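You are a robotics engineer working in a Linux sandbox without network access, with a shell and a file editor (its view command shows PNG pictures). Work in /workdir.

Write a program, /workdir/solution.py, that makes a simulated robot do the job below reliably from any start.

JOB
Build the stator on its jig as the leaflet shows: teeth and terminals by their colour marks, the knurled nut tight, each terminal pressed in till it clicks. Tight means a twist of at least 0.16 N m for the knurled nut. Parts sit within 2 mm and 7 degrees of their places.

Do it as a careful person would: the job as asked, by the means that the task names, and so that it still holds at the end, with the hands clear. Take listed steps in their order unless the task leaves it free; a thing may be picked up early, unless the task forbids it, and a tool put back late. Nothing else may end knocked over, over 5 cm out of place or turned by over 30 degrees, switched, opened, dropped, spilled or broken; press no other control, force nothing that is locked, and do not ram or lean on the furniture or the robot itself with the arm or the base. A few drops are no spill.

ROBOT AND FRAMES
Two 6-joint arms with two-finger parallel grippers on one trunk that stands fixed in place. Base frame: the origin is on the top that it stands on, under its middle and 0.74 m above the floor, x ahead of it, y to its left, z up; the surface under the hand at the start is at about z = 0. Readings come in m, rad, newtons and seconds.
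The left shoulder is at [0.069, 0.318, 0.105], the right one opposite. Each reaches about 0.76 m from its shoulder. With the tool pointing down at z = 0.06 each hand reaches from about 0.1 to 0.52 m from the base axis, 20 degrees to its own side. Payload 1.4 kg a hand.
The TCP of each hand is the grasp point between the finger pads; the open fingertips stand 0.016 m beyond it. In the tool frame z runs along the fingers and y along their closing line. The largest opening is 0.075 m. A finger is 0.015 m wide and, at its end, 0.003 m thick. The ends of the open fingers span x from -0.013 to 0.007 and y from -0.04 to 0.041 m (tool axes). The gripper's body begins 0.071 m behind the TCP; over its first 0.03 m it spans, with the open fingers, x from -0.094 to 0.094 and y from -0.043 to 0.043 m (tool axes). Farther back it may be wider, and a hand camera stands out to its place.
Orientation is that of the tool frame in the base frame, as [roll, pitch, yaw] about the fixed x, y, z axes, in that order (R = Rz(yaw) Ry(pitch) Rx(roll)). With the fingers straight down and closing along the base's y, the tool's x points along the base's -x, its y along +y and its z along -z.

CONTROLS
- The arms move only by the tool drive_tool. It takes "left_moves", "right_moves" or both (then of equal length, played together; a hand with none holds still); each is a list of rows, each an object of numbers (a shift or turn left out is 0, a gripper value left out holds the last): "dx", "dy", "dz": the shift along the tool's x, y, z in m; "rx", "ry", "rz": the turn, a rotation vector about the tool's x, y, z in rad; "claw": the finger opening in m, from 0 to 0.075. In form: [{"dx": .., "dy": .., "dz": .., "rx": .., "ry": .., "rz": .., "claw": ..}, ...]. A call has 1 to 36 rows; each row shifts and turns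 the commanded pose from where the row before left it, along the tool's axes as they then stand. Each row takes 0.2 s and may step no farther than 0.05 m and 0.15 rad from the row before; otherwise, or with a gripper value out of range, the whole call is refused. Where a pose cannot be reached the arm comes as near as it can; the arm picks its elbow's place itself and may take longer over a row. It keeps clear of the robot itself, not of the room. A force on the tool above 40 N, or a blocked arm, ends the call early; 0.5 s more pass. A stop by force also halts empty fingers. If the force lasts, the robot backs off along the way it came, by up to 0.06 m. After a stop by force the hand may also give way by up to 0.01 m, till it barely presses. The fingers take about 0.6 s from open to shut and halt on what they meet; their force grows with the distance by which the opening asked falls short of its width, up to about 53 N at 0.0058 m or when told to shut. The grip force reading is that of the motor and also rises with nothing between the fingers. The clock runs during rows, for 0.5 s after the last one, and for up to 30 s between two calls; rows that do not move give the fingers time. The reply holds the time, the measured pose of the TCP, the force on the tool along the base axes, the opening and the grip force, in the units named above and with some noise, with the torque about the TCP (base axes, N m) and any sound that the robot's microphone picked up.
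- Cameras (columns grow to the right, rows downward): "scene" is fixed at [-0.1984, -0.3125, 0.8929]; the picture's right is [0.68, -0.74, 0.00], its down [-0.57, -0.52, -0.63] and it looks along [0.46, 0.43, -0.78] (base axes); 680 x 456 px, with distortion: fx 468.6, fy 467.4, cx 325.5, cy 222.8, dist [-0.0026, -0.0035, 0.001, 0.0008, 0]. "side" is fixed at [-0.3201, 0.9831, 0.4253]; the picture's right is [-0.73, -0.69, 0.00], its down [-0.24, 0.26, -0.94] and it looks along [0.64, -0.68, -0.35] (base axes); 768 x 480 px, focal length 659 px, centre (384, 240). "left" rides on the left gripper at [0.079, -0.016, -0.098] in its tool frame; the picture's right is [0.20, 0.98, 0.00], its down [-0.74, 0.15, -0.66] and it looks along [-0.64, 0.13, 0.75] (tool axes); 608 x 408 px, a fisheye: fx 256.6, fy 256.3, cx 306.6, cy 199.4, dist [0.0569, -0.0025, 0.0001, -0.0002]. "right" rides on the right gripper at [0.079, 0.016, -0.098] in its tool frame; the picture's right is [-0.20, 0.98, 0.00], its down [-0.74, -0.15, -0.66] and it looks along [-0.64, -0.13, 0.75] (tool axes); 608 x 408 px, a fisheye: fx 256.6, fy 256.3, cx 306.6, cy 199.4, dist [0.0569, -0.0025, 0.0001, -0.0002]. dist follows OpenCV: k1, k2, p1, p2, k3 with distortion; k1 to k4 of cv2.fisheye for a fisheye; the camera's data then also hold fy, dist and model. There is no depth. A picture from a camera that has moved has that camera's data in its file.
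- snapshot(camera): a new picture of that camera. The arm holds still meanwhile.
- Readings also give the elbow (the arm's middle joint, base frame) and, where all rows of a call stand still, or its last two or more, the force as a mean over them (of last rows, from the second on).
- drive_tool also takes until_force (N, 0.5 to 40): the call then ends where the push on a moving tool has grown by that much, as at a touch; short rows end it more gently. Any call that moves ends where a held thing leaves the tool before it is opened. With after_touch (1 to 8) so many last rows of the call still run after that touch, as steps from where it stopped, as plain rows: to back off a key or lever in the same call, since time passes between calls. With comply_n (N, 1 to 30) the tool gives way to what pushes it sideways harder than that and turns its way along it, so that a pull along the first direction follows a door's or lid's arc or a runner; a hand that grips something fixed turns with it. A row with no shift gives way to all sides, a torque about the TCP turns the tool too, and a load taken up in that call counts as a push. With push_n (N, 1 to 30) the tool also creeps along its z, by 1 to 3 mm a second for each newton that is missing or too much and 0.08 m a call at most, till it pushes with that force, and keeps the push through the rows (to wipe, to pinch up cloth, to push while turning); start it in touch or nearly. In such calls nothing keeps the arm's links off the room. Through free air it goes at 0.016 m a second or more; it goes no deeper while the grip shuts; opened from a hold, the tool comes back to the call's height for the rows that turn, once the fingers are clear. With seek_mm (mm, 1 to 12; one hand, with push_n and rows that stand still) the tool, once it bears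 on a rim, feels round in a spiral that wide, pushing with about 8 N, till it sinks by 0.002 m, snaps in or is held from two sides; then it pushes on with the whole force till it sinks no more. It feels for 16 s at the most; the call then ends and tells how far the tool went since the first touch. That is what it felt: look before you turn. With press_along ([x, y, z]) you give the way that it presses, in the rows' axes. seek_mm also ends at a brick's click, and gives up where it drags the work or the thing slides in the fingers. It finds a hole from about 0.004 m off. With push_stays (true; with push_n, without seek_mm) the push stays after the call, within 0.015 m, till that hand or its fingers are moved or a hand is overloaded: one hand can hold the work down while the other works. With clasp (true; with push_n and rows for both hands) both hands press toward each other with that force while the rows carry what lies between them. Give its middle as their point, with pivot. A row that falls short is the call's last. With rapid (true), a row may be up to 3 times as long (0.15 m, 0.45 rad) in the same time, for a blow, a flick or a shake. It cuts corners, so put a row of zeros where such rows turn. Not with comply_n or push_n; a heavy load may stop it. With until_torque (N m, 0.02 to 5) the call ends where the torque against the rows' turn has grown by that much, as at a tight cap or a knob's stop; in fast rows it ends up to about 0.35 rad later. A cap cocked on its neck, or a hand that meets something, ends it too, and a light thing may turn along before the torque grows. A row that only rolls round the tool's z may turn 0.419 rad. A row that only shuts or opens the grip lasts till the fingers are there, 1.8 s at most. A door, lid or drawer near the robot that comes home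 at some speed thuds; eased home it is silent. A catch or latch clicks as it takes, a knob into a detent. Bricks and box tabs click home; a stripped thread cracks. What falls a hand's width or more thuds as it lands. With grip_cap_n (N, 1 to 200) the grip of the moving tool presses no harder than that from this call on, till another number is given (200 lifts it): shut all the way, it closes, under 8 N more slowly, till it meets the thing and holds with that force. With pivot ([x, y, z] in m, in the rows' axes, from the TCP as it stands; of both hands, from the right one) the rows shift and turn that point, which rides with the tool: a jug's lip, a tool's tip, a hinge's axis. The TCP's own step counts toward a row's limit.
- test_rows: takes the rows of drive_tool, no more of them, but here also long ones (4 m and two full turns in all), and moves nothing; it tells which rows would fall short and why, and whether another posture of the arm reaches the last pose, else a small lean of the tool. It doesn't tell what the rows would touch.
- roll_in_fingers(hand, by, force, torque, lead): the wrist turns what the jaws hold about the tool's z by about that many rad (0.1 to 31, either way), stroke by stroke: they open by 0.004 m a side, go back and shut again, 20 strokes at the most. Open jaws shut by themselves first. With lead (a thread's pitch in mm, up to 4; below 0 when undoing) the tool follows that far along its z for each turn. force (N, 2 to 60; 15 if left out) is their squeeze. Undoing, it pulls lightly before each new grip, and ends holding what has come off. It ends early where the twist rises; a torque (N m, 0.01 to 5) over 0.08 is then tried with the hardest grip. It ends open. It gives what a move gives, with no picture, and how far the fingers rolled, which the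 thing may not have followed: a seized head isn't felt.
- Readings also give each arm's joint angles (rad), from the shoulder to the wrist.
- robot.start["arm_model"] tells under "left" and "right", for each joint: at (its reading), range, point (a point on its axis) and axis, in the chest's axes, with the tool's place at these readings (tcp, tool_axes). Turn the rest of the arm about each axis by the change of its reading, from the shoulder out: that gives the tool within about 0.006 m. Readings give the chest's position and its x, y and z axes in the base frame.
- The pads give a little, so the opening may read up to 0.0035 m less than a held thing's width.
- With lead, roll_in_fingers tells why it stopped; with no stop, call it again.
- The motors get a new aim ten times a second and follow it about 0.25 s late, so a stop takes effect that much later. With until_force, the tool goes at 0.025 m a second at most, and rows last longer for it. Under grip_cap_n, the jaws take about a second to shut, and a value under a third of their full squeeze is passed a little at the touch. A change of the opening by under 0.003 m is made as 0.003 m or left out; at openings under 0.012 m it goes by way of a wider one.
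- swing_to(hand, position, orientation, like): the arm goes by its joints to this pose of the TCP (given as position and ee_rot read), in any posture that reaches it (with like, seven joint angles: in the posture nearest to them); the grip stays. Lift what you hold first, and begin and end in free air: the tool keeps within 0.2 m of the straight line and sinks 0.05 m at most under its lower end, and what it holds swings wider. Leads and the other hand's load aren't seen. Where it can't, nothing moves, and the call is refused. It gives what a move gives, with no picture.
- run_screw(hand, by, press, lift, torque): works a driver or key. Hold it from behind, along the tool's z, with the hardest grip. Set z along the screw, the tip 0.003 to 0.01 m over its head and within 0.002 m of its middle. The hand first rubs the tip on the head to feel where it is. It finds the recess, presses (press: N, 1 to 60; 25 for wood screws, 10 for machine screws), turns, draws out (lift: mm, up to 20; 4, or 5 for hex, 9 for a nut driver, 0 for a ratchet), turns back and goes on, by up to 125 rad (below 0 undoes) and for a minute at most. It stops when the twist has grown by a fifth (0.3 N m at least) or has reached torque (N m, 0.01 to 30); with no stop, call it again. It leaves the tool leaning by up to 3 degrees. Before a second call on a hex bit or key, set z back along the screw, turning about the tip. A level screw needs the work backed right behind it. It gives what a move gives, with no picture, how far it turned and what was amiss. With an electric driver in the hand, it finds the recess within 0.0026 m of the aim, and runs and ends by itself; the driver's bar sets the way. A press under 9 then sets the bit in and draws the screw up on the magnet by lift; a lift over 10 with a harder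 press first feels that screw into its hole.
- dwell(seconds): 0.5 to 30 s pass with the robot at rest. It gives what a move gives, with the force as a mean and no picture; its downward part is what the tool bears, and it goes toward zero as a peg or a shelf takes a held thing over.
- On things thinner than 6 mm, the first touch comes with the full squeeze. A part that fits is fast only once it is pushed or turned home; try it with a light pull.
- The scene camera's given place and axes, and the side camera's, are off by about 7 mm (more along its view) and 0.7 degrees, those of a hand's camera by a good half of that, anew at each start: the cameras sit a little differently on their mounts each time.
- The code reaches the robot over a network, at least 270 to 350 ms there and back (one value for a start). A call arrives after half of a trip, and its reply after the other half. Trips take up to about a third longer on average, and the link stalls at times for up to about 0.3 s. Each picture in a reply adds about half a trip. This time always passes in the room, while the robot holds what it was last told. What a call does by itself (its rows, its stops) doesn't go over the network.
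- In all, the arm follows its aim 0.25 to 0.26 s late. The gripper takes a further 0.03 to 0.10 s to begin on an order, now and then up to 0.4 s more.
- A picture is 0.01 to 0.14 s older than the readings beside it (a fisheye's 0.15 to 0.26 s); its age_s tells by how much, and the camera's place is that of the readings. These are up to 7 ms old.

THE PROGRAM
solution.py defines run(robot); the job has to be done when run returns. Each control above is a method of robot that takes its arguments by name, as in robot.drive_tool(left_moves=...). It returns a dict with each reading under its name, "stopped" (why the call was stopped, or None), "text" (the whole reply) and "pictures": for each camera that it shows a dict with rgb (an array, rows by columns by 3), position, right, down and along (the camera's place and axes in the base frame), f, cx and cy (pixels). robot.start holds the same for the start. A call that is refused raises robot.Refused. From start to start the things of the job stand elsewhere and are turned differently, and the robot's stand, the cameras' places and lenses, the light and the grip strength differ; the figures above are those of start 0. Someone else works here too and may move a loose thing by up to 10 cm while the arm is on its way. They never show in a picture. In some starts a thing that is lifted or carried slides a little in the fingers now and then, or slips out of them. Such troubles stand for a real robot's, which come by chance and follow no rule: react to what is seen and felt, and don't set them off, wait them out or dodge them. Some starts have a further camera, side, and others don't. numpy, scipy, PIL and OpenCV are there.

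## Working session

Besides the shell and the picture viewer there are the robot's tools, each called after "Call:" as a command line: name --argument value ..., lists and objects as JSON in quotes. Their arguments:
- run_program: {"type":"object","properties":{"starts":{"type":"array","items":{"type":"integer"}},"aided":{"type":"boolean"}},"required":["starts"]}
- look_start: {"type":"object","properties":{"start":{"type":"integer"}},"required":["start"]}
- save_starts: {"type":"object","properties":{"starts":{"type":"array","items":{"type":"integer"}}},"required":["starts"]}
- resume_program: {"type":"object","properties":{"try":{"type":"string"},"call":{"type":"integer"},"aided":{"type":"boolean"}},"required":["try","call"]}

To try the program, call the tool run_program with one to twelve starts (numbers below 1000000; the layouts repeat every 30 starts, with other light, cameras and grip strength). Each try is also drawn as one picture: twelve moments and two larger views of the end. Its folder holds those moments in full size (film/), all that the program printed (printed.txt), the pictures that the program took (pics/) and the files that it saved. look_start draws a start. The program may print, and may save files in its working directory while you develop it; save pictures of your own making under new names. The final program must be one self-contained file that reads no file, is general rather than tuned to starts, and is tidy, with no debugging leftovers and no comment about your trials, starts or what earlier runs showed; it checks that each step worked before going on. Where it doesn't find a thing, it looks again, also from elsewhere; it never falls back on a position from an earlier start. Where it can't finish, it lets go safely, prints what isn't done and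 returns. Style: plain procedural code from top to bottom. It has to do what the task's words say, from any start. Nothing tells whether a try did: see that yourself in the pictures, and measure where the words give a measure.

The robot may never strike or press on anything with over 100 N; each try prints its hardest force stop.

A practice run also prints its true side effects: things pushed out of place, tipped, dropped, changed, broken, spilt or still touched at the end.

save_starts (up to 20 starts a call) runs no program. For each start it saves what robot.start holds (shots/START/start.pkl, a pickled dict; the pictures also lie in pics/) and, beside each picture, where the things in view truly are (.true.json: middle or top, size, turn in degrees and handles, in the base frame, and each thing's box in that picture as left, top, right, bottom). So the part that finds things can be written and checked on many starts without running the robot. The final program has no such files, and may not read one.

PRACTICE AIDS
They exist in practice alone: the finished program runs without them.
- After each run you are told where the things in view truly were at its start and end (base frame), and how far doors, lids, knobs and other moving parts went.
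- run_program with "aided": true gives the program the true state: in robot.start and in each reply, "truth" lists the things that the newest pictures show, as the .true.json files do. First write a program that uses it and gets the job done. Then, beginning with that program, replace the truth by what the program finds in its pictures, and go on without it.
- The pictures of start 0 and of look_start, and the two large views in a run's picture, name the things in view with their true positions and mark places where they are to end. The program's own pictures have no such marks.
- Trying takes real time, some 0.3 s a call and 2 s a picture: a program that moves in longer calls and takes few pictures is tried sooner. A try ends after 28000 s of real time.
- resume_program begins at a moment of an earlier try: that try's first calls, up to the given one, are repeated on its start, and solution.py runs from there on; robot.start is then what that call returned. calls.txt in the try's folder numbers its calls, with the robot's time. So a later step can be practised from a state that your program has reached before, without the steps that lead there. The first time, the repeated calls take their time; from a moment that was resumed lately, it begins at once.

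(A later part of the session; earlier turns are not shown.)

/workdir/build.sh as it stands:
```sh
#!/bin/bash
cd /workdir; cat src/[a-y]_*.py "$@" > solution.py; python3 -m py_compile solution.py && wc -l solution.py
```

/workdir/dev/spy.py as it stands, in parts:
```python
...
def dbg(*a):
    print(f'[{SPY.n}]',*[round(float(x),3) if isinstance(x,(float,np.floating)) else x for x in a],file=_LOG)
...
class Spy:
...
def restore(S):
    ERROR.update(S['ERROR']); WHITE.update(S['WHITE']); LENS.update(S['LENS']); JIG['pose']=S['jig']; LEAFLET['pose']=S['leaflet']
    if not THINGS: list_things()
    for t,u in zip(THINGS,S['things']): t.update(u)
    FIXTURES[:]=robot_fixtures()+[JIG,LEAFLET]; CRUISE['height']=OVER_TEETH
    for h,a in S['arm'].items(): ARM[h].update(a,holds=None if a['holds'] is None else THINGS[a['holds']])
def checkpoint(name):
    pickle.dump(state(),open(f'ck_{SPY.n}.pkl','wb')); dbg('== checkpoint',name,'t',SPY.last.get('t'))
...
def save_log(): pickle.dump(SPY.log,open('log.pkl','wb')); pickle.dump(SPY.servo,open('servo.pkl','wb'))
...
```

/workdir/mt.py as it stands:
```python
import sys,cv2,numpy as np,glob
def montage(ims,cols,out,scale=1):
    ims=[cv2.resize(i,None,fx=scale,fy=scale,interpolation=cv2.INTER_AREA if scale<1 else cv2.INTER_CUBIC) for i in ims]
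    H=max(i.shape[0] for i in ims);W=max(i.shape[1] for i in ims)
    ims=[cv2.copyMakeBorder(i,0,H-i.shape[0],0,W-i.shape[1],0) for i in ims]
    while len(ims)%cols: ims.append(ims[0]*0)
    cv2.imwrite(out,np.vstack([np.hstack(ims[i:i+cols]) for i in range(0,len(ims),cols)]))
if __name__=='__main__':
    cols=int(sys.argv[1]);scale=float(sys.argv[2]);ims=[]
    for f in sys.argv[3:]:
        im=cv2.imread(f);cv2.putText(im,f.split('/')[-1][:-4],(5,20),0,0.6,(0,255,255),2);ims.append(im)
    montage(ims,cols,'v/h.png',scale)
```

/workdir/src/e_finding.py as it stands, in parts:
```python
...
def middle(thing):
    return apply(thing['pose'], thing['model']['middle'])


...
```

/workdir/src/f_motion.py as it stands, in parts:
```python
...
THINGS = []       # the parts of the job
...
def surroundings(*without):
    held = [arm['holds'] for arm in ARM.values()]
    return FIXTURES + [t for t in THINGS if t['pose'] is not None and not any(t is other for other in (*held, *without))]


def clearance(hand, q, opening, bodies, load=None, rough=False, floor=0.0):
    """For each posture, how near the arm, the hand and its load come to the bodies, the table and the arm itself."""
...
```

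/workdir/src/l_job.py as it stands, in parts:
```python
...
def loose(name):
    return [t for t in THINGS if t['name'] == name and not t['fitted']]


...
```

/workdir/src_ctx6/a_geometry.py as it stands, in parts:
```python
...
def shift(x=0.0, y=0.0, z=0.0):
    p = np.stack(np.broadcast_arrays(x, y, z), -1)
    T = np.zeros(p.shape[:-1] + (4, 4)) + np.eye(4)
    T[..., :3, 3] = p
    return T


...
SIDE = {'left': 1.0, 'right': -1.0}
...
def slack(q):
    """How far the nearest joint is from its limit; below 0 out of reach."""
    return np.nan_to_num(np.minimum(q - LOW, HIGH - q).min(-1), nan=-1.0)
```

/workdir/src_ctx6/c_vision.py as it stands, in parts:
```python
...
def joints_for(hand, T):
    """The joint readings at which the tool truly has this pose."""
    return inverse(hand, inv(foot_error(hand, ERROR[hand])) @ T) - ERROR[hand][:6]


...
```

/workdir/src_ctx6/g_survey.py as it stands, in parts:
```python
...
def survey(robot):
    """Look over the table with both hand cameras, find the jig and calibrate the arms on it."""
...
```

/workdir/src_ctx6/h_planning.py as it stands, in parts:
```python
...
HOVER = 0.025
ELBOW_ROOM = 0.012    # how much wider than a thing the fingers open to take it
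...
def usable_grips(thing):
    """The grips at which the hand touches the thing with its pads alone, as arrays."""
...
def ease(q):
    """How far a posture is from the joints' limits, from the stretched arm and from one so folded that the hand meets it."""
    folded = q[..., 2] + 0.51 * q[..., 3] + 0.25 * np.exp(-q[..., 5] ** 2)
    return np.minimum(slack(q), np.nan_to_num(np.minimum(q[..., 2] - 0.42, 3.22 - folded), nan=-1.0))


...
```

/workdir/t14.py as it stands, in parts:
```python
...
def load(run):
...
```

```bash
cd /workdir; cp -r src src_ctx7; cat t29.py; cat dev/lib.py dev/showlog.py dev/edit.py; ls runs/032_start10 runs/032_start8 | grep -v pics | head -60; grep -E "PLAN|MISHAP|checkpoint|search" runs/032_start10/debug.txt | cut -c1-200 | head -40
```

```text
exec(open('dev/lib.py').read())
list_things()
for t in THINGS[:-3]:
    if t['colour'] in (None,RED): print(t['name'],len(list_grips(t['kind'])),len(usable_grips(t)['cost']),usable_grips(t)['final'].sum(),end='; ')
def setup(run):
    E,W,jig,T=pickle.load(open(run+'/quick.pkl','rb')); ERROR.update(E); JIG['pose']=jig; FIXTURES.clear()
    P,TR,L=pickle.load(open(run+'/found.pkl','rb'))
    for t,p in zip(THINGS,P): t['pose']=p; t['fitted']=False
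    FIXTURES.append(body([(rod(55, 0, 600, sides=16), DARK)], np.eye(4)))
    FIXTURES.extend(body([(rod(42, 0, 110, sides=16), DARK), (box(-45, 30, 102, 0, 8), DARK)], foot(hand)) for hand in SIDE)
    FIXTURES.extend([JIG,body([([(x, y, z) for x, z in ((0, 0), (95, 305), (200, 0)) for y in (-216, 216)], PAPER)],L)])
    return jig
def sim(name,goals,lead):
    out=''
    for k in range(4):
        things=[t for t in THINGS if t['name']==name and not t['fitted']]
        p=plan(things,goals,lead)
        if p is None:
            t=things[0]; G=usable_grips(t); hv=shift(z=np.array([HOVER,HOVER/2,0]))
            for h in SIDE:
                c,q=reach_costs(h,(hv@t['pose'])[None],G); ok=np.isfinite(c[0])
                if ok.any(): out+=f' [{h} ik {ok.sum()} gap '+str(np.sort([clearance(h,q[0][:,g],G['width'][g]+ELBOW_ROOM,surroundings(t),floor=-.01).min() for g in np.nonzero(ok)[0]])[::-1][:4]*1e3)+']'
            return out+'FAIL'+str([middle(t).round(2) for t in things]),None
        p['thing']['pose']=p['target']; out+=p['hand'][0]+str(round(np.degrees(np.arccos(-p['tool'][2,2]))))
        if p['goal'] is not None: p['thing']['fitted']=True; return out,p['goal']
    return out+'LOOP',None
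print()
for run in RUNS[int(sys.argv[1])::2]:
    jig=setup(run); t0=time.time(); o=[]
    for c in range(3):
        goals=[jig@rz(a)@shift(0.039,0,0.0154) for a,m in zip(POCKET_ANGLES,MARK_COLOURS) if m==c]
        for i in range(4):
            s,g=sim(COLOUR_NAMES[c]+' tooth',goals,shift(0.025,0,0.025)); o.append(s)
            if g is not None: goals.pop(g)
    o.append('| S '+sim('sleeve',jig@shift(z=0.024)@rz(np.pi/2+around(2)),shift(z=0.06))[0])
    o.append('M '+sim('mandrel',jig@shift(z=0.024)@rz(around(24)),shift(z=0.06))[0])
    o.append('B '+sim('board',[jig@shift(z=0.076)],shift(z=0.04))[0])
    o.append('N '+sim('nut',jig@shift(z=0.091)@rz(around(24)),shift(z=0.025))[0])
    for c in (BLUE,YELLOW,RED): o.append('T '+sim(COLOUR_NAMES[c]+' terminal',jig@shift(z=0.0805)@SOCKETS[c]@rz(around(24)),shift(z=0.02))[0])
    print(run[-7:],round(jig[1,3],2),round(time.time()-t0),' '.join(o))
import glob as _g
for _f in sorted(_g.glob('/workdir/src/[a-z]_*.py'))+['/workdir/dev/parts.py','/workdir/dev/tools.py']: exec(compile(open(_f).read(),_f,'exec'))
exec(open('/workdir/dev/lib.py').read())
exec(open('/workdir/dev/spy.py').read().replace("open('debug.txt','w',buffering=1)","sys.stdout"))
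class SPY: n=0; last={}
def load_log(run):
    import glob
    run=glob.glob('/workdir/runs/'+run+'*')[0] if not run.startswith('/') else run
    return {e['n']:e for e in pickle.load(open(run+'/log.pkl','rb'))}
def view_of(e):
    restore(e['state']); h=e['h']; v=make_view(h,e['pic'],e['r'][h+'_grip_width']); ARM[h]['joints']=v['joints']; return v
def overlay(v,scale=1.0,items=None):
    im=cv2.resize(np.clip(v['image'][...,::-1],0,255).astype(np.uint8),None,fx=scale,fy=scale,interpolation=cv2.INTER_CUBIC)
    h=v['hand']
    if items is None:
        items=[(t['model'],v['tool']@ARM[h]['grip'] if t is ARM[h]['holds'] else t['pose']) for t in THINGS if t['pose'] is not None]
    for model,pose in items:
        P=outline(model,(inv(pose)@v['camera'])[:3,3])[0]
        for p in pixels(v,apply(pose,P)):
            x,y=np.round((p+0.5)*scale-0.5).astype(int)
            if 0<=x<im.shape[1] and 0<=y<im.shape[0]: im[y,x]=(0,255,0)
    return im
def sheet(ims,cols,name='v/a.png'):
    while len(ims)%cols: ims.append(ims[0]*0)
    cv2.imwrite(name,np.vstack([np.hstack(ims[i:i+cols]) for i in range(0,len(ims),cols)]))
def sub(f,a,b,c=1):
    f=f if '/' in f else __import__('glob').glob('/workdir/src/'+f+'_*.py')[0]
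    s=open(f).read(); assert a in s,(f,a); open(f,'w').write(s.replace(a,b,c))
def between(f,a,b,new):
    f=f if '/' in f else __import__('glob').glob('/workdir/src/'+f+'_*.py')[0]
    s=open(f).read(); i=s.index(a); j=s.index(b,i) if b else len(s); open(f,'w').write(s[:i]+new+s[j:])
runs/032_start10:
calls.txt
ck_109.pkl
ck_130.pkl
ck_67.pkl
ck_86.pkl
debug.txt
film
film.png
log.pkl
printed.txt
servo.pkl
solution.py

runs/032_start8:
calls.txt
ck_108.pkl
ck_131.pkl
ck_173.pkl
ck_205.pkl
ck_229.pkl
ck_251.pkl
ck_326.pkl
ck_347.pkl
ck_368.pkl
ck_389.pkl
ck_504.pkl
ck_529.pkl
ck_554.pkl
ck_591.pkl
ck_614.pkl
ck_67.pkl
ck_712.pkl
ck_725.pkl
ck_87.pkl
debug.txt
film
film.png
log.pkl
printed.txt
servo.pkl
solution.py
[67] == checkpoint survey t 118.8
[67] PLAN left red tooth [0.369 0.449 0.03 ] up 7 1 [0.257 0.255 0.015]
[86] == checkpoint fitted red tooth t 166.3
[86] PLAN left red tooth [0.263 0.648 0.031] up 2 1 [0.294 0.189 0.015]
[109] == checkpoint fitted red tooth t 204.2
[109] PLAN right red tooth [0.147 0.005 0.031] up 4 1 [0.312 0.199 0.015]
[130] == checkpoint fitted red tooth t 245.4
[130] NO PLAN red tooth [array([0.341, 0.122, 0.016])]
[130] MISHAP there is no way to take a red tooth
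[141] search [('red tooth', array([0.326, 0.158, 0.054]), np.float64(0.54))]
[141] PLAN left red tooth [0.326 0.158 0.054] up 7 0 [0.274 0.265 0.015]
[144] MISHAP the red tooth isn't where it was seen
[154] search [('red tooth', array([0.331, 0.156, 0.04 ]), np.float64(0.55))]
[154] PLAN left red tooth [0.331 0.156 0.04 ] up 7 0 [0.274 0.265 0.015]
[157] MISHAP the red tooth isn't where it was seen
[167] search [('red tooth', array([0.329, 0.154, 0.04 ]), np.float64(0.5))]
[167] PLAN left red tooth [0.329 0.154 0.04 ] up 7 0 [0.274 0.265 0.015]
[170] MISHAP the red tooth isn't where it was seen
[180] search [('red tooth', array([0.341, 0.121, 0.016]), np.float64(0.87))]
[180] NO PLAN red tooth [array([0.341, 0.121, 0.016])]
[180] MISHAP there is no way to take a red tooth
[190] search [('red tooth', array([0.34 , 0.121, 0.017]), np.float64(0.82))]
[190] NO PLAN red tooth [array([0.34 , 0.121, 0.017])]
[190] MISHAP there is no way to take a red tooth
[200] search [('red tooth', array([0.327, 0.154, 0.04 ]), np.float64(0.53))]
[200] PLAN left red tooth [0.327 0.154 0.04 ] up 7 0 [0.274 0.265 0.015]
[203] MISHAP the red tooth isn't where it was seen
[213] search [('red tooth', array([0.324, 0.156, 0.054]), np.float64(0.45))]
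[213] PLAN left red tooth [0.324 0.156 0.054] up 7 0 [0.274 0.265 0.015]
[216] MISHAP the red tooth isn't where it was seen
[226] search [('red tooth', array([0.33 , 0.161, 0.04 ]), np.float64(0.53))]
[226] PLAN left red tooth [0.33  0.161 0.04 ] up 7 0 [0.274 0.265 0.015]
[229] MISHAP the red tooth isn't where it was seen
[239] search [('red tooth', array([0.331, 0.156, 0.04 ]), np.float64(0.48))]
[239] PLAN left red tooth [0.331 0.156 0.04 ] up 7 0 [0.274 0.265 0.015]
[242] MISHAP the red tooth isn't where it was seen
[252] search [('red tooth', array([0.328, 0.155, 0.04 ]), np.float64(0.56))]
[252] PLAN left red tooth [0.328 0.155 0.04 ] up 7 0 [0.274 0.265 0.015]
[255] MISHAP the red tooth isn't where it was seen
[265] search [('red tooth', array([0.329, 0.156, 0.04 ]), np.float64(0.51))]
```

```bash
cd /workdir; grep -E "PLAN|MISHAP|search" runs/032_start8/debug.txt | cut -c1-200 | head -70
```

```text
[67] PLAN right red tooth [ 0.113 -0.127  0.03 ] up 7 1 [0.246 0.049 0.015]
[87] PLAN right red tooth [ 0.141 -0.012  0.031] up 2 1 [ 0.283 -0.017  0.015]
[108] PLAN left red tooth [0.151 0.046 0.031] up 7 0 [0.264 0.059 0.015]
[131] PLAN right red tooth [ 0.086 -0.033  0.03 ] up 22 None [ 0.205 -0.479  0.   ]
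[149] PLAN right red tooth [ 0.208 -0.48   0.038] up 1 0 [ 0.301 -0.007  0.015]
[173] PLAN left yellow tooth [0.123 0.143 0.032] up 2 2 [0.236 0.012 0.015]
[205] PLAN left yellow tooth [0.402 0.045 0.03 ] up 7 0 [0.311 0.031 0.015]
[229] PLAN left yellow tooth [0.46  0.004 0.03 ] up 3 0 [0.236 0.032 0.015]
[251] PLAN right yellow tooth [ 0.342 -0.104  0.012] lying 114 None [ 0.13  -0.479  0.   ]
[261] MISHAP the yellow tooth has slipped out of the fingers
[273] search [('yellow tooth', array([ 0.336, -0.104,  0.012]), np.float64(0.93))]
[273] PLAN right yellow tooth [ 0.336 -0.104  0.012] lying 114 None [ 0.13  -0.479  0.   ]
[290] PLAN right yellow tooth [ 0.136 -0.478  0.044] up 2 0 [0.311 0.011 0.015]
[326] PLAN right blue tooth [ 0.133 -0.063  0.03 ] up 6 3 [ 0.263 -0.016  0.015]
[347] PLAN left blue tooth [0.328 0.18  0.031] up 6 1 [0.284 0.059 0.015]
[368] PLAN left blue tooth [0.395 0.153 0.03 ] up 2 1 [ 0.246 -0.006  0.015]
[389] PLAN right blue tooth [ 0.288 -0.094  0.024] lying 45 None [ 0.13  -0.479  0.   ]
[410] PLAN right blue tooth [ 0.133 -0.474  0.028] up 3 0 [0.302 0.048 0.015]
[412] MISHAP the blue tooth isn't where it was seen
[421] search [('blue tooth', array([ 0.134, -0.472,  0.02 ]), np.float64(0.68))]
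[421] NO PLAN blue tooth [array([ 0.134, -0.472,  0.02 ])]
[421] MISHAP there is no way to take a blue tooth
[429] search [('blue tooth', array([ 0.132, -0.482,  0.01 ]), np.float64(0.51))]
[429] PLAN right blue tooth [ 0.132 -0.482  0.01 ] lying 47 None [ 0.13  -0.479  0.   ]
[431] MISHAP the blue tooth lies otherwise than it seemed
[432] PLAN right blue tooth [ 0.131 -0.476  0.02 ] lying 35 None [ 0.13  -0.479  0.   ]
[449] PLAN right blue tooth [ 0.131 -0.483  0.037] up 3 0 [0.302 0.048 0.015]
[504] PLAN left sleeve [0.278 0.435 0.015] up 2 1 [0.274 0.021 0.024]
[529] PLAN left mandrel [0.05  0.144 0.042] up 3 10 [0.274 0.021 0.024]
[554] PLAN right board [ 0.419 -0.175  0.009] up 12 0 [0.274 0.021 0.077]
[557] MISHAP the board isn't where it was seen
[568] search [('board', array([ 0.413, -0.271,  0.008]), np.float64(0.93))]
[568] PLAN right board [ 0.413 -0.271  0.008] up 3 0 [0.274 0.021 0.077]
[591] PLAN right nut [ 0.416 -0.352  0.01 ] up 0 10 [0.273 0.02  0.1  ]
[730] NO PLAN blue terminal [array([ 0.142, -0.299,  0.007])]
[730] MISHAP there is no way to take a blue terminal
[739] search [('blue terminal', array([ 0.144, -0.298,  0.006]), np.float64(1.14))]
[741] NO PLAN blue terminal [array([ 0.142, -0.299,  0.006])]
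[741] MISHAP there is no way to take a blue terminal
[750] search [('blue terminal', array([ 0.144, -0.298,  0.006]), np.float64(1.13))]
[752] NO PLAN blue terminal [array([ 0.142, -0.299,  0.006])]
[752] MISHAP there is no way to take a blue terminal
[761] search [('blue terminal', array([ 0.144, -0.299,  0.006]), np.float64(1.14))]
[763] NO PLAN blue terminal [array([ 0.142, -0.299,  0.007])]
[763] MISHAP there is no way to take a blue terminal
[772] search [('blue terminal', array([ 0.144, -0.299,  0.006]), np.float64(1.14))]
[774] NO PLAN blue terminal [array([ 0.142, -0.299,  0.007])]
[774] MISHAP there is no way to take a blue terminal
[783] search [('blue terminal', array([ 0.144, -0.298,  0.006]), np.float64(1.14))]
[785] NO PLAN blue terminal [array([ 0.142, -0.299,  0.007])]
[785] MISHAP there is no way to take a blue terminal
[794] search [('blue terminal', array([ 0.144, -0.298,  0.006]), np.float64(1.1))]
[796] NO PLAN blue terminal [array([ 0.142, -0.299,  0.006])]
[796] MISHAP there is no way to take a blue terminal
[805] search [('blue terminal', array([ 0.144, -0.298,  0.006]), np.float64(1.15))]
[807] NO PLAN blue terminal [array([ 0.143, -0.299,  0.007])]
[807] MISHAP there is no way to take a blue terminal
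[816] search [('blue terminal', array([ 0.144, -0.299,  0.006]), np.float64(1.16))]
[818] NO PLAN blue terminal [array([ 0.142, -0.299,  0.006])]
[818] MISHAP there is no way to take a blue terminal
[827] search [('blue terminal', array([ 0.145, -0.298,  0.006]), np.float64(1.15))]
[829] NO PLAN blue terminal [array([ 0.142, -0.299,  0.006])]
[829] MISHAP there is no way to take a blue terminal
[838] search [('blue terminal', array([ 0.144, -0.298,  0.006]), np.float64(1.12))]
[840] NO PLAN blue terminal [array([ 0.142, -0.299,  0.006])]
[840] MISHAP there is no way to take a blue terminal
[849] search [('blue terminal', array([ 0.144, -0.298,  0.006]), np.float64(1.13))]
[851] NO PLAN blue terminal [array([ 0.142, -0.299,  0.006])]
[851] MISHAP there is no way to take a blue terminal
```

```bash
cd /workdir; export OMP_NUM_THREADS=1 OPENBLAS_NUM_THREADS=1; cat > t50.py <<'E'
exec(open('dev/showlog.py').read())
def why(t):
    G=usable_grips(t); hv=shift(z=np.array([HOVER,HOVER/2,0]))
    print(t['name'],middle(t).round(3),'axis',t['pose'][:3,2].round(2),'x',t['pose'][:3,0].round(2))
    for h in SIDE:
        q=joints_for(h,(hv@t['pose'])[:,None]@G['tool']); ok=slack(q).min(0)>0
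        for g in np.nonzero(ok)[0]:
            gaps={o.get('name','fix%d'%i):clearance(h,q[:,g],G['width'][g]+ELBOW_ROOM,[o],floor=-1).min() for i,o in enumerate(surroundings(t))}
            own=clearance(h,q[:,g],G['width'][g]+ELBOW_ROOM,[],floor=-1).min()
            fl=clearance(h,q[:,g],G['width'][g]+ELBOW_ROOM,[],floor=0).min()
            w=min(gaps,key=gaps.get)
            print(h,g,'w',G['width'][g],'slack %.2f ease %.2f'%(slack(q[:,g]).min(),ease(q[:,g]).min()),'own %.1f floor %.1f'%(own*1e3,fl*1e3),w,'%.1f'%(gaps[w]*1e3),'z',(t['pose']@G['tool'][g])[:3,2].round(2))
if __name__=='__main__':
    restore(pickle.load(open('runs/032_start10/ck_130.pkl','rb')))
    why(loose('red tooth')[0])
    restore(pickle.load(open('runs/032_start8/ck_725.pkl','rb')))
    why(loose('blue terminal')[0])
E
python3 t50.py
```

```text
red tooth [0.341 0.122 0.016] axis [0.37 0.89 0.28] x [-0.13 -0.25  0.96]
left 2 w 0.0129 slack 0.26 ease 0.26 own 30.0 floor -4.1 fix3 -13.7 z [-0.12 -0.96 -0.26]
left 3 w 0.0129 slack 0.20 ease 0.20 own 30.0 floor -5.1 fix3 -18.2 z [ 0.05 -0.97 -0.24]
left 4 w 0.0129 slack 0.23 ease 0.23 own 30.0 floor -6.7 fix3 -29.2 z [ 0.22 -0.95 -0.22]
left 14 w 0.0129 slack 0.34 ease 0.34 own 30.0 floor -9.4 fix3 -26.6 z [ 0.39 -0.9  -0.18]
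left 15 w 0.0129 slack 0.04 ease 0.04 own 30.0 floor -15.0 fix3 -26.5 z [ 0.54 -0.83 -0.14]
left 24 w 0.0143 slack 0.48 ease 0.48 own 30.0 floor -0.2 fix3 -5.0 z [-0.11 -0.3  -0.95]
left 25 w 0.0143 slack 0.39 ease 0.39 own 30.0 floor 0.4 fix3 -4.8 z [-0.17 -0.45 -0.88]
left 26 w 0.0143 slack 0.27 ease 0.27 own 30.0 floor 2.6 red tooth -6.9 z [-0.23 -0.58 -0.78]
left 27 w 0.0143 slack 0.12 ease 0.12 own 30.0 floor 7.9 red tooth -4.7 z [-0.28 -0.7  -0.66]
left 43 w 0.0143 slack 0.09 ease 0.09 own 30.0 floor -45.1 fix3 -23.4 z [-0.36 -0.86 -0.36]
left 44 w 0.0143 slack 0.25 ease 0.25 own 30.0 floor -26.0 fix3 -20.4 z [-0.33 -0.79 -0.52]
left 45 w 0.0143 slack 0.36 ease 0.36 own 30.0 floor -6.1 fix3 -16.1 z [-0.28 -0.7  -0.66]
left 46 w 0.0143 slack 0.43 ease 0.43 own 30.0 floor 14.1 fix3 -1.9 z [-0.23 -0.58 -0.78]
left 47 w 0.0143 slack 0.47 ease 0.47 own 30.0 floor 14.2 red tooth -0.9 z [-0.17 -0.45 -0.88]
left 48 w 0.0143 slack 0.50 ease 0.50 own 30.0 floor 13.6 red tooth -2.3 z [-0.11 -0.3  -0.95]
left 49 w 0.0143 slack 0.51 ease 0.51 own 30.0 floor 12.3 red tooth 1.6 z [-0.04 -0.15 -0.99]
left 51 w 0.0255 slack 0.13 ease 0.13 own 30.0 floor 5.0 tray -7.8 z [ 0.3   0.66 -0.69]
left 52 w 0.0255 slack 0.23 ease 0.23 own 30.0 floor 18.7 mandrel -4.5 z [ 0.25  0.54 -0.81]
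left 53 w 0.0255 slack 0.32 ease 0.32 own 30.0 floor 18.0 mandrel -5.1 z [ 0.19  0.4  -0.9 ]
left 54 w 0.0255 slack 0.39 ease 0.39 own 30.0 floor 17.4 mandrel -5.2 z [ 0.13  0.25 -0.96]
left 55 w 0.0255 slack 0.44 ease 0.44 own 30.0 floor 18.8 mandrel -4.1 z [ 0.06  0.09 -0.99]
left 56 w 0.0255 slack 0.47 ease 0.47 own 30.0 floor 19.4 mandrel -3.8 z [-0.01 -0.07 -1.  ]
left 57 w 0.0255 slack 0.49 ease 0.49 own 30.0 floor 19.0 mandrel -3.7 z [-0.08 -0.23 -0.97]
left 58 w 0.0255 slack 0.50 ease 0.50 own 30.0 floor 18.5 mandrel -2.6 z [-0.14 -0.38 -0.91]
left 59 w 0.0255 slack 0.44 ease 0.44 own 30.0 floor 17.9 mandrel -2.9 z [-0.2  -0.52 -0.83]
left 60 w 0.0255 slack 0.54 ease 0.54 own 30.0 floor 15.1 red tooth -11.3 z [-0.2  -0.52 -0.83]
left 61 w 0.0255 slack 0.55 ease 0.55 own 30.0 floor 14.6 red tooth -6.5 z [-0.14 -0.38 -0.91]
left 62 w 0.0255 slack 0.52 ease 0.52 own 30.0 floor 16.6 mandrel -5.3 z [-0.08 -0.23 -0.97]
left 63 w 0.0255 slack 0.50 ease 0.50 own 30.0 floor 17.9 mandrel -5.1 z [-0.01 -0.07 -1.  ]
left 64 w 0.0255 slack 0.42 ease 0.42 own 30.0 floor 17.5 mandrel -4.8 z [ 0.06  0.09 -0.99]
left 65 w 0.0255 slack 0.33 ease 0.33 own 30.0 floor 16.2 mandrel -4.7 z [ 0.13  0.25 -0.96]
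left 66 w 0.0255 slack 0.21 ease 0.21 own 30.0 floor 16.7 mandrel -3.8 z [ 0.19  0.4  -0.9 ]
left 67 w 0.0255 slack 0.08 ease 0.08 own 30.0 floor 17.1 mandrel -3.5 z [ 0.25  0.54 -0.81]
left 116 w 0.0214 slack 0.37 ease 0.37 own 30.0 floor -16.7 fix3 -27.7 z [ 0.3  -0.93 -0.2 ]
left 117 w 0.0214 slack 0.04 ease 0.04 own 30.0 floor -19.4 fix3 -29.7 z [ 0.46 -0.87 -0.16]
right 65 w 0.0255 slack 0.34 ease 0.25 own 30.0 floor 16.2 mandrel -4.7 z [ 0.13  0.25 -0.96]
right 66 w 0.0255 slack 0.74 ease 0.73 own 30.0 floor 16.7 mandrel -3.8 z [ 0.19  0.4  -0.9 ]
right 67 w 0.0255 slack 1.07 ease 1.06 own 30.0 floor 17.1 mandrel -3.5 z [ 0.25  0.54 -0.81]
right 68 w 0.0255 slack 1.27 ease 1.16 own 30.0 floor 17.6 mandrel -2.4 z [ 0.3   0.66 -0.69]
right 69 w 0.0255 slack 1.06 ease 1.06 own 30.0 floor 6.8 tray -6.1 z [ 0.34  0.76 -0.56]
right 70 w 0.0255 slack 0.89 ease 0.89 own 30.0 floor -18.4 tray -21.3 z [ 0.37  0.84 -0.4 ]
blue terminal [ 0.144 -0.298  0.007] axis [ 0.97  0.23 -0.  ] x [-0. -0. -1.]
right 3 w 0.0117 slack 0.37 ease 0.02 own -21.2 floor -21.2 fix0 -21.2 z [-0.41 -0.1  -0.91]
right 4 w 0.0117 slack 0.42 ease -0.03 own -30.1 floor -30.1 fix0 -30.1 z [-0.25 -0.06 -0.97]
right 5 w 0.0117 slack 0.46 ease -0.09 own -38.9 floor -38.9 fix0 -38.9 z [-0.09 -0.02 -1.  ]
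right 6 w 0.0117 slack 0.40 ease -0.16 own -45.0 floor -45.0 fix0 -45.0 z [ 0.08  0.02 -1.  ]
right 7 w 0.0117 slack 0.34 ease -0.23 own -44.4 floor -44.4 fix0 -44.4 z [ 0.25  0.06 -0.97]
right 8 w 0.0117 slack 0.28 ease -0.30 own -36.4 floor -36.4 fix0 -36.4 z [ 0.41  0.1  -0.91]
right 9 w 0.0117 slack 0.15 ease -0.34 own -31.1 floor -31.1 fix0 -31.1 z [ 0.56  0.13 -0.82]
right 11 w 0.0117 slack 0.01 ease -0.38 own -52.6 floor -52.6 fix0 -52.6 z [ 0.25  0.06 -0.97]
```

```bash
cd /workdir; ls runs/032_start10/film runs/032_start10/pics | head -30; ls shots/10 shots/8 2>/dev/null; cat sl.py zt.py
```

```text
runs/032_start10/film:
00_0s.png
01_23s.png
02_45s.png
03_72s.png
04_101s.png
05_147s.png
06_186s.png
07_234s.png
08_297s.png
09_374s.png
10_465s.png
11_563s.png

runs/032_start10/pics:
000_left.json
000_left.png
000_right.json
000_right.png
000_scene.json
000_scene.png
000_side.json
000_side.png
009_left.json
009_left.png
011_left.json
011_left.png
014_left.json
014_left.png
016_left.json
shots/10:
pics
start.pkl

shots/8:
pics
start.pkl
# sl.py run n n n [-c crop] [-p plain]
exec(open('/workdir/dev/showlog.py').read())
a=[x for x in sys.argv[1:] if not x.startswith('-')]; L=load_log(a[0]); ims=[]
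for n in a[1:]:
    v=view_of(L[int(n)]); it=[] if '-p' in sys.argv else None
    im=overlay(v,2.0,it)[130:600,330:890] if '-c' in sys.argv else overlay(v,1.0,it)[:330]
    im=np.ascontiguousarray(im); cv2.putText(im,n,(5,15),0,0.5,(255,255,255)); ims.append(im)
sheet(ims,min(len(ims),2))
# zt.py run n:x,y ...  zoom on the thing nearest to x,y (top plain, bottom overlay of the state in the NEXT log entry)
exec(open('/workdir/dev/showlog.py').read())
a=sys.argv[1:]; L=load_log(a[0]); ims=[]; ov=[]; ns=sorted(L)
xy=np.array([float(x) for x in a[1].split(',')])
for n in a[2:]:
    v=view_of(L[int(n)]); restore(L[ns[min(ns.index(int(n))+1,len(ns)-1)]]['state'])
    t=min((t for t in THINGS if t['pose'] is not None),key=lambda t:norm(middle(t)[:2]-xy)); pose=t['pose']
    c=pixels(v,apply(pose,t['model']['middle'])); S=2.2; x,y=(c*S).astype(int)
    for out,items in ((ims,[]),(ov,[(t['model'],pose)])):
        im=cv2.copyMakeBorder(overlay(v,S,items),150,150,150,150,0)[y:y+300,x:x+300].copy(); cv2.putText(im,n,(5,15),0,0.5,(255,255,255)); out.append(im)
sheet(ims+ov,len(ims))
```

View /workdir/shots/10/pics/000_scene.png

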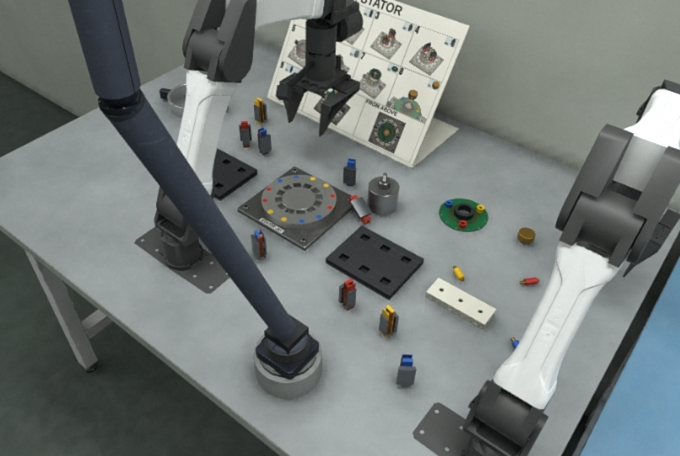

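View /workdir/shots/8/pics/000_scene.png

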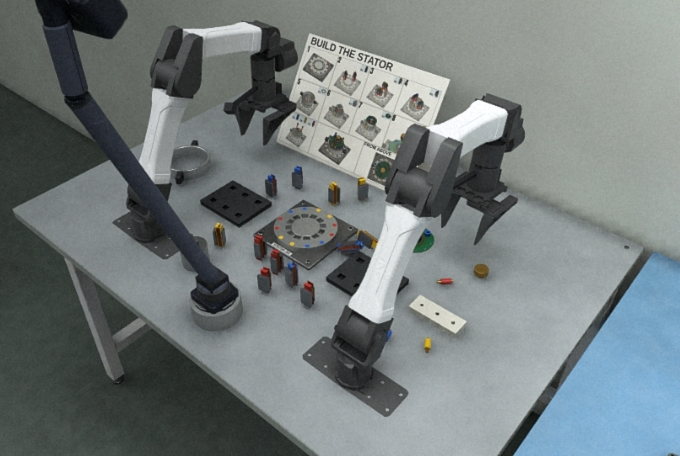

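```bash
cd /workdir; ls -d runs/008* runs/009* | tr '\n' ' '; echo; grep -l "checkpoint survey" runs/*/debug.txt | tr '\n' ' '; echo; ls shots | tr '\n' ' '; cat dev/tools.py | head -60; python3 -c "
import json;d=json.load(open('shots/8/pics/000_scene.true.json'));print(json.dumps(d)[:1500])"; du -sh runs; df -h . | tail -1
```

```text
runs/008_start1 runs/008_start3 runs/008_start4 runs/008_start6 runs/009_start0 runs/009_start10 runs/009_start12 runs/009_start13 runs/009_start14 runs/009_start15 runs/009_start16 runs/009_start17 runs/009_start19 runs/009_start2 runs/009_start7 runs/009_start8 
runs/010_start0/debug.txt runs/010_start2/debug.txt runs/013_start0/debug.txt runs/013_start1/debug.txt runs/013_start2/debug.txt runs/013_start5/debug.txt runs/013_start9/debug.txt runs/032_start10/debug.txt runs/032_start3/debug.txt runs/032_start4/debug.txt runs/032_start6/debug.txt runs/032_start7/debug.txt runs/032_start8/debug.txt 
0 1 10 11 12 13 14 15 16 17 18 19 2 20 21 22 23 24 25 26 27 28 29 3 4 5 6 7 8 9 import pickle,glob,sys,os,json,time
sys.path.insert(0,'/workdir')
from mt import montage
np.set_printoptions(precision=4, suppress=True, linewidth=200)
LENS.update(f=256.6,fy=256.3,cx=306.6,cy=199.4,dist=[0.0569,-0.0025,0.0001,-0.0002])
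def cam_pose(p):
    T=shift(*p['position']); T[:3,:3]=Rotation.from_matrix(np.array([p['right'],p['down'],p['along']]).T).as_matrix(); return T
def drawfit(view,items,size=300,pad=8,dots=True):
    U=[]
    for model,pose in items:
        P=outline(model,(inv(pose)@view['camera'])[:3,3])[0]; U.append(pixels(view,apply(pose,P)))
    u=np.concatenate(U); c=(u.min(0)+u.max(0))/2; half=(u.max(0)-u.min(0)).max()/2+pad; s=size/(2*half)
    A=np.array([[s,0,size/2-s*c[0]],[0,s,size/2-s*c[1]]])
    im=cv2.warpAffine(np.clip(view['image'][...,::-1],0,255).astype(np.uint8),A,(size,size),flags=cv2.INTER_CUBIC)
    if dots:
      for p in u@A[:,:2].T+A[:,2]: cv2.circle(im,tuple(np.round(p*16).astype(int)),10,(0,255,0),-1,cv2.LINE_AA,4)
    return im
def fitdims(kind,cases,its=6,free=None,prior=1.0):
    """cases: dict(pose,views,spread,colour,others)"""
    from scipy.spatial import cKDTree
    d=dict(DIM[kind]); keys=free or list(d); d0=np.array([d[k] for k in keys],float)
    for it in range(its):
        Ms={c:shape(solids_of(kind,d,c)) for c in set(k.get('colour',0) for k in cases)}
        M=list(Ms.values())[0]; E=M['edges']; P=E[:,0]
        base=solids_of(kind,d); dP=np.zeros((len(keys),len(P),3))
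        idx=[]
        for i,(c,_) in enumerate(base):
            c=np.array(c,float)*MM; rows=np.nonzero(M['owner']==i)[0]; t=unit(E[rows,1]); v=c[None]-P[rows,None]
            al=(v*t[:,None]).sum(2); off=norm(v-al[...,None]*t[:,None],axis=2)>1e-7
            a=np.where(off|(al>0),-9,al).argmax(1); b=np.where(off|(al<0),9,al).argmin(1); r_=np.arange(len(rows))
            idx.append((rows,a,b,-al[r_,a]/(al[r_,b]-al[r_,a])))
        for j,k in enumerate(keys):
            for (rows,a,b,w),(c0,_),(c1,_) in zip(idx,base,solids_of(kind,dict(d,**{k:d[k]+0.01}))):
                dc=(np.array(c1,float)-c0)*MM/0.01; dP[j,rows]=dc[a]*(1-w[:,None])+dc[b]*w[:,None]
        tree=cKDTree(P); n=len(keys); H=np.eye(n)*prior; g=prior*(d0-[d[k] for k in keys]); ss=sw=0; sup=[]
        for c in cases:
            Mc=Ms[c.get('colour',0)]; c.setdefault('pose0',c['pose'])
            c['pose'],s=fit(Mc,c['pose0'] if it<2 else c['pose'],c['views'],c['spread'],pivot=c.get('pivot'),others=c.get('others',()),search=2 if it<2 else 0); sup.append(s); c['model']=Mc; c['sup']=s
            piv=c.get('pivot',shift(*apply(c['pose'],Mc['skin']).mean(0))); V=[(v,edge_profiles(Mc,c['pose'],v,np.zeros(6),piv,c.get('others',()))) for v in c['views']]; V=[(v,p) for v,p in V if p]
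            nv=n+6+2*len(V); Hc=np.diag(np.r_[np.zeros(n),1/(np.array(c['spread'])+1e-7)**2,np.full(2*len(V),1e9 if len(V)==1 else 1.)]); gc=np.zeros(nv)
            gc[n:n+6]=-untwist(inv(piv)@c['pose']@inv(c['pose0'])@piv)/(np.array(c['spread'])+1e-7)**2*c.get('anchor',0)
            for a,(v,p) in enumerate(V):
                Pv=outline(Mc,(inv(c['pose'])@v['camera'])[:3,3])[0]; uv=pixels(v,apply(c['pose'],Pv)); i=tree.query(Pv[cKDTree(uv).query(p['uv'])[1]])[1]
                off,tr=nearest_edges(p,1.5 if it<2 else 0.8); w=tr*p['weight']; A=np.zeros((len(i),nv))
                for j in range(n): A[:,j]=((pixels(v,apply(c['pose'],P[i]+dP[j,i]*0.01))-p['uv'])*p['across']).sum(1)/0.01
                A[:,n:n+6]=p['J']; A[:,n+6+2*a:n+8+2*a]=p['across']; Hc+=A.T@(A*w[:,None]); gc+=A.T@(w*off); ss+=(w*off**2).sum(); sw+=w.sum()
            K=Hc[:n,n:]@inv(Hc[n:,n:]); H+=Hc[:n,:n]-K@Hc[n:,:n]; g+=gc[:n]-K@gc[n:]
        for k,x in zip(keys,np.linalg.solve(H,g)): d[k]=round(float(d[k]+x),2)
    print(kind,len(cases),'rms',round(np.sqrt(ss/sw),3),'sup',np.round([np.min(sup),np.median(sup)],2),d); print('   sd',dict(zip(keys,np.sqrt(np.diag(inv(H))).round(2).tolist())))
    return d
def load_survey(run,verbose=True):
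    L=pickle.load(open(run+'/log.pkl','rb'))
    for h in SIDE: ERROR[h]=np.zeros(17); WHITE[h]=np.ones(3,np.float32)
    V=[dict(make_view(e['h'],e['pic'],e['r'][e['h']+'_grip_width']),name=e['name'],truth=e['truth']) for e in L]
    f=run+'/cal.pkl'
    if os.path.exists(f): M,tools=pickle.load(open(f,'rb'))
    else:
        M=[find_marks(v) for v in V]; tools={}
        for h in SIDE:
            tools[h],s=measure_fingertips(h,[v for v in V if v['hand']==h])
{"time_s": 0.0, "things": [{"name": "red wound tooth", "centre": [0.132, -0.125, 0.031], "size": [0.022, 0.026, 0.061], "yaw": -176.0, "tilt": 0, "foot_top_z": [0.0, 0.061], "box": [300, 280, 315, 308]}, {"name": "red wound tooth", "centre": [0.105, -0.032, 0.031], "size": [0.022, 0.026, 0.061], "yaw": -165.0, "tilt": 0, "foot_top_z": [0.0, 0.061], "box": [257, 267, 271, 294]}, {"name": "yellow wound tooth", "centre": [0.36, -0.099, 0.01], "size": [0.022, 0.026, 0.061], "yaw": 171.0, "tilt": 90, "foot_top_z": [-0.005, 0.025], "box": [357, 230, 378, 249]}, {"name": "yellow wound tooth", "centre": [0.138, 0.144, 0.031], "size": [0.022, 0.026, 0.061], "yaw": 118.0, "tilt": 0, "foot_top_z": [0.0, 0.061], "box": [212, 223, 226, 248]}, {"name": "blue wound tooth", "centre": [0.151, -0.062, 0.031], "size": [0.022, 0.026, 0.061], "yaw": 164.0, "tilt": 0, "foot_top_z": [0.0, 0.061], "box": [284, 262, 298, 288]}, {"name": "blue wound tooth", "centre": [0.342, 0.184, 0.031], "size": [0.022, 0.026, 0.061], "yaw": 177.0, "tilt": 0, "foot_top_z": [0.0, 0.061], "box": [265, 174, 277, 198]}, {"name": "red wound tooth", "centre": [0.158, -0.011, 0.031], "size": [0.022, 0.026, 0.061], "yaw": 11.0, "tilt": 0, "foot_top_z": [0.0, 0.061], "box": [270, 249, 284, 276]}, {"name": "red wound tooth", "centre": [0.168, 0.048, 0.031], "size":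 [0.022, 0.026, 0.061], "yaw": 13.0, "tilt": 0, "foot_top_z": [0.0, 0.061], "box": [253, 235, 267, 261]}, {"name": "yellow wound tooth", "centre": [0.475, 0.01, 0.0
2.9G	runs
/dev/vda        252G  4.5G   77G   6% /
```

```bash
cd /workdir; cat > dev/e17.py <<'E'
def run(robot):
    robot=Spy(robot)
    try:
        survey(robot); checkpoint('survey')
        dbg('missing',[t['name'] for t in THINGS if t['pose'] is None])
    except Exception:
        import traceback; dbg(traceback.format_exc())
    finally:
        dbg('END t',SPY.last.get('t')); save_log()
E
./build.sh dev/spy.py dev/e17.py
```

```text
2026 solution.py
```

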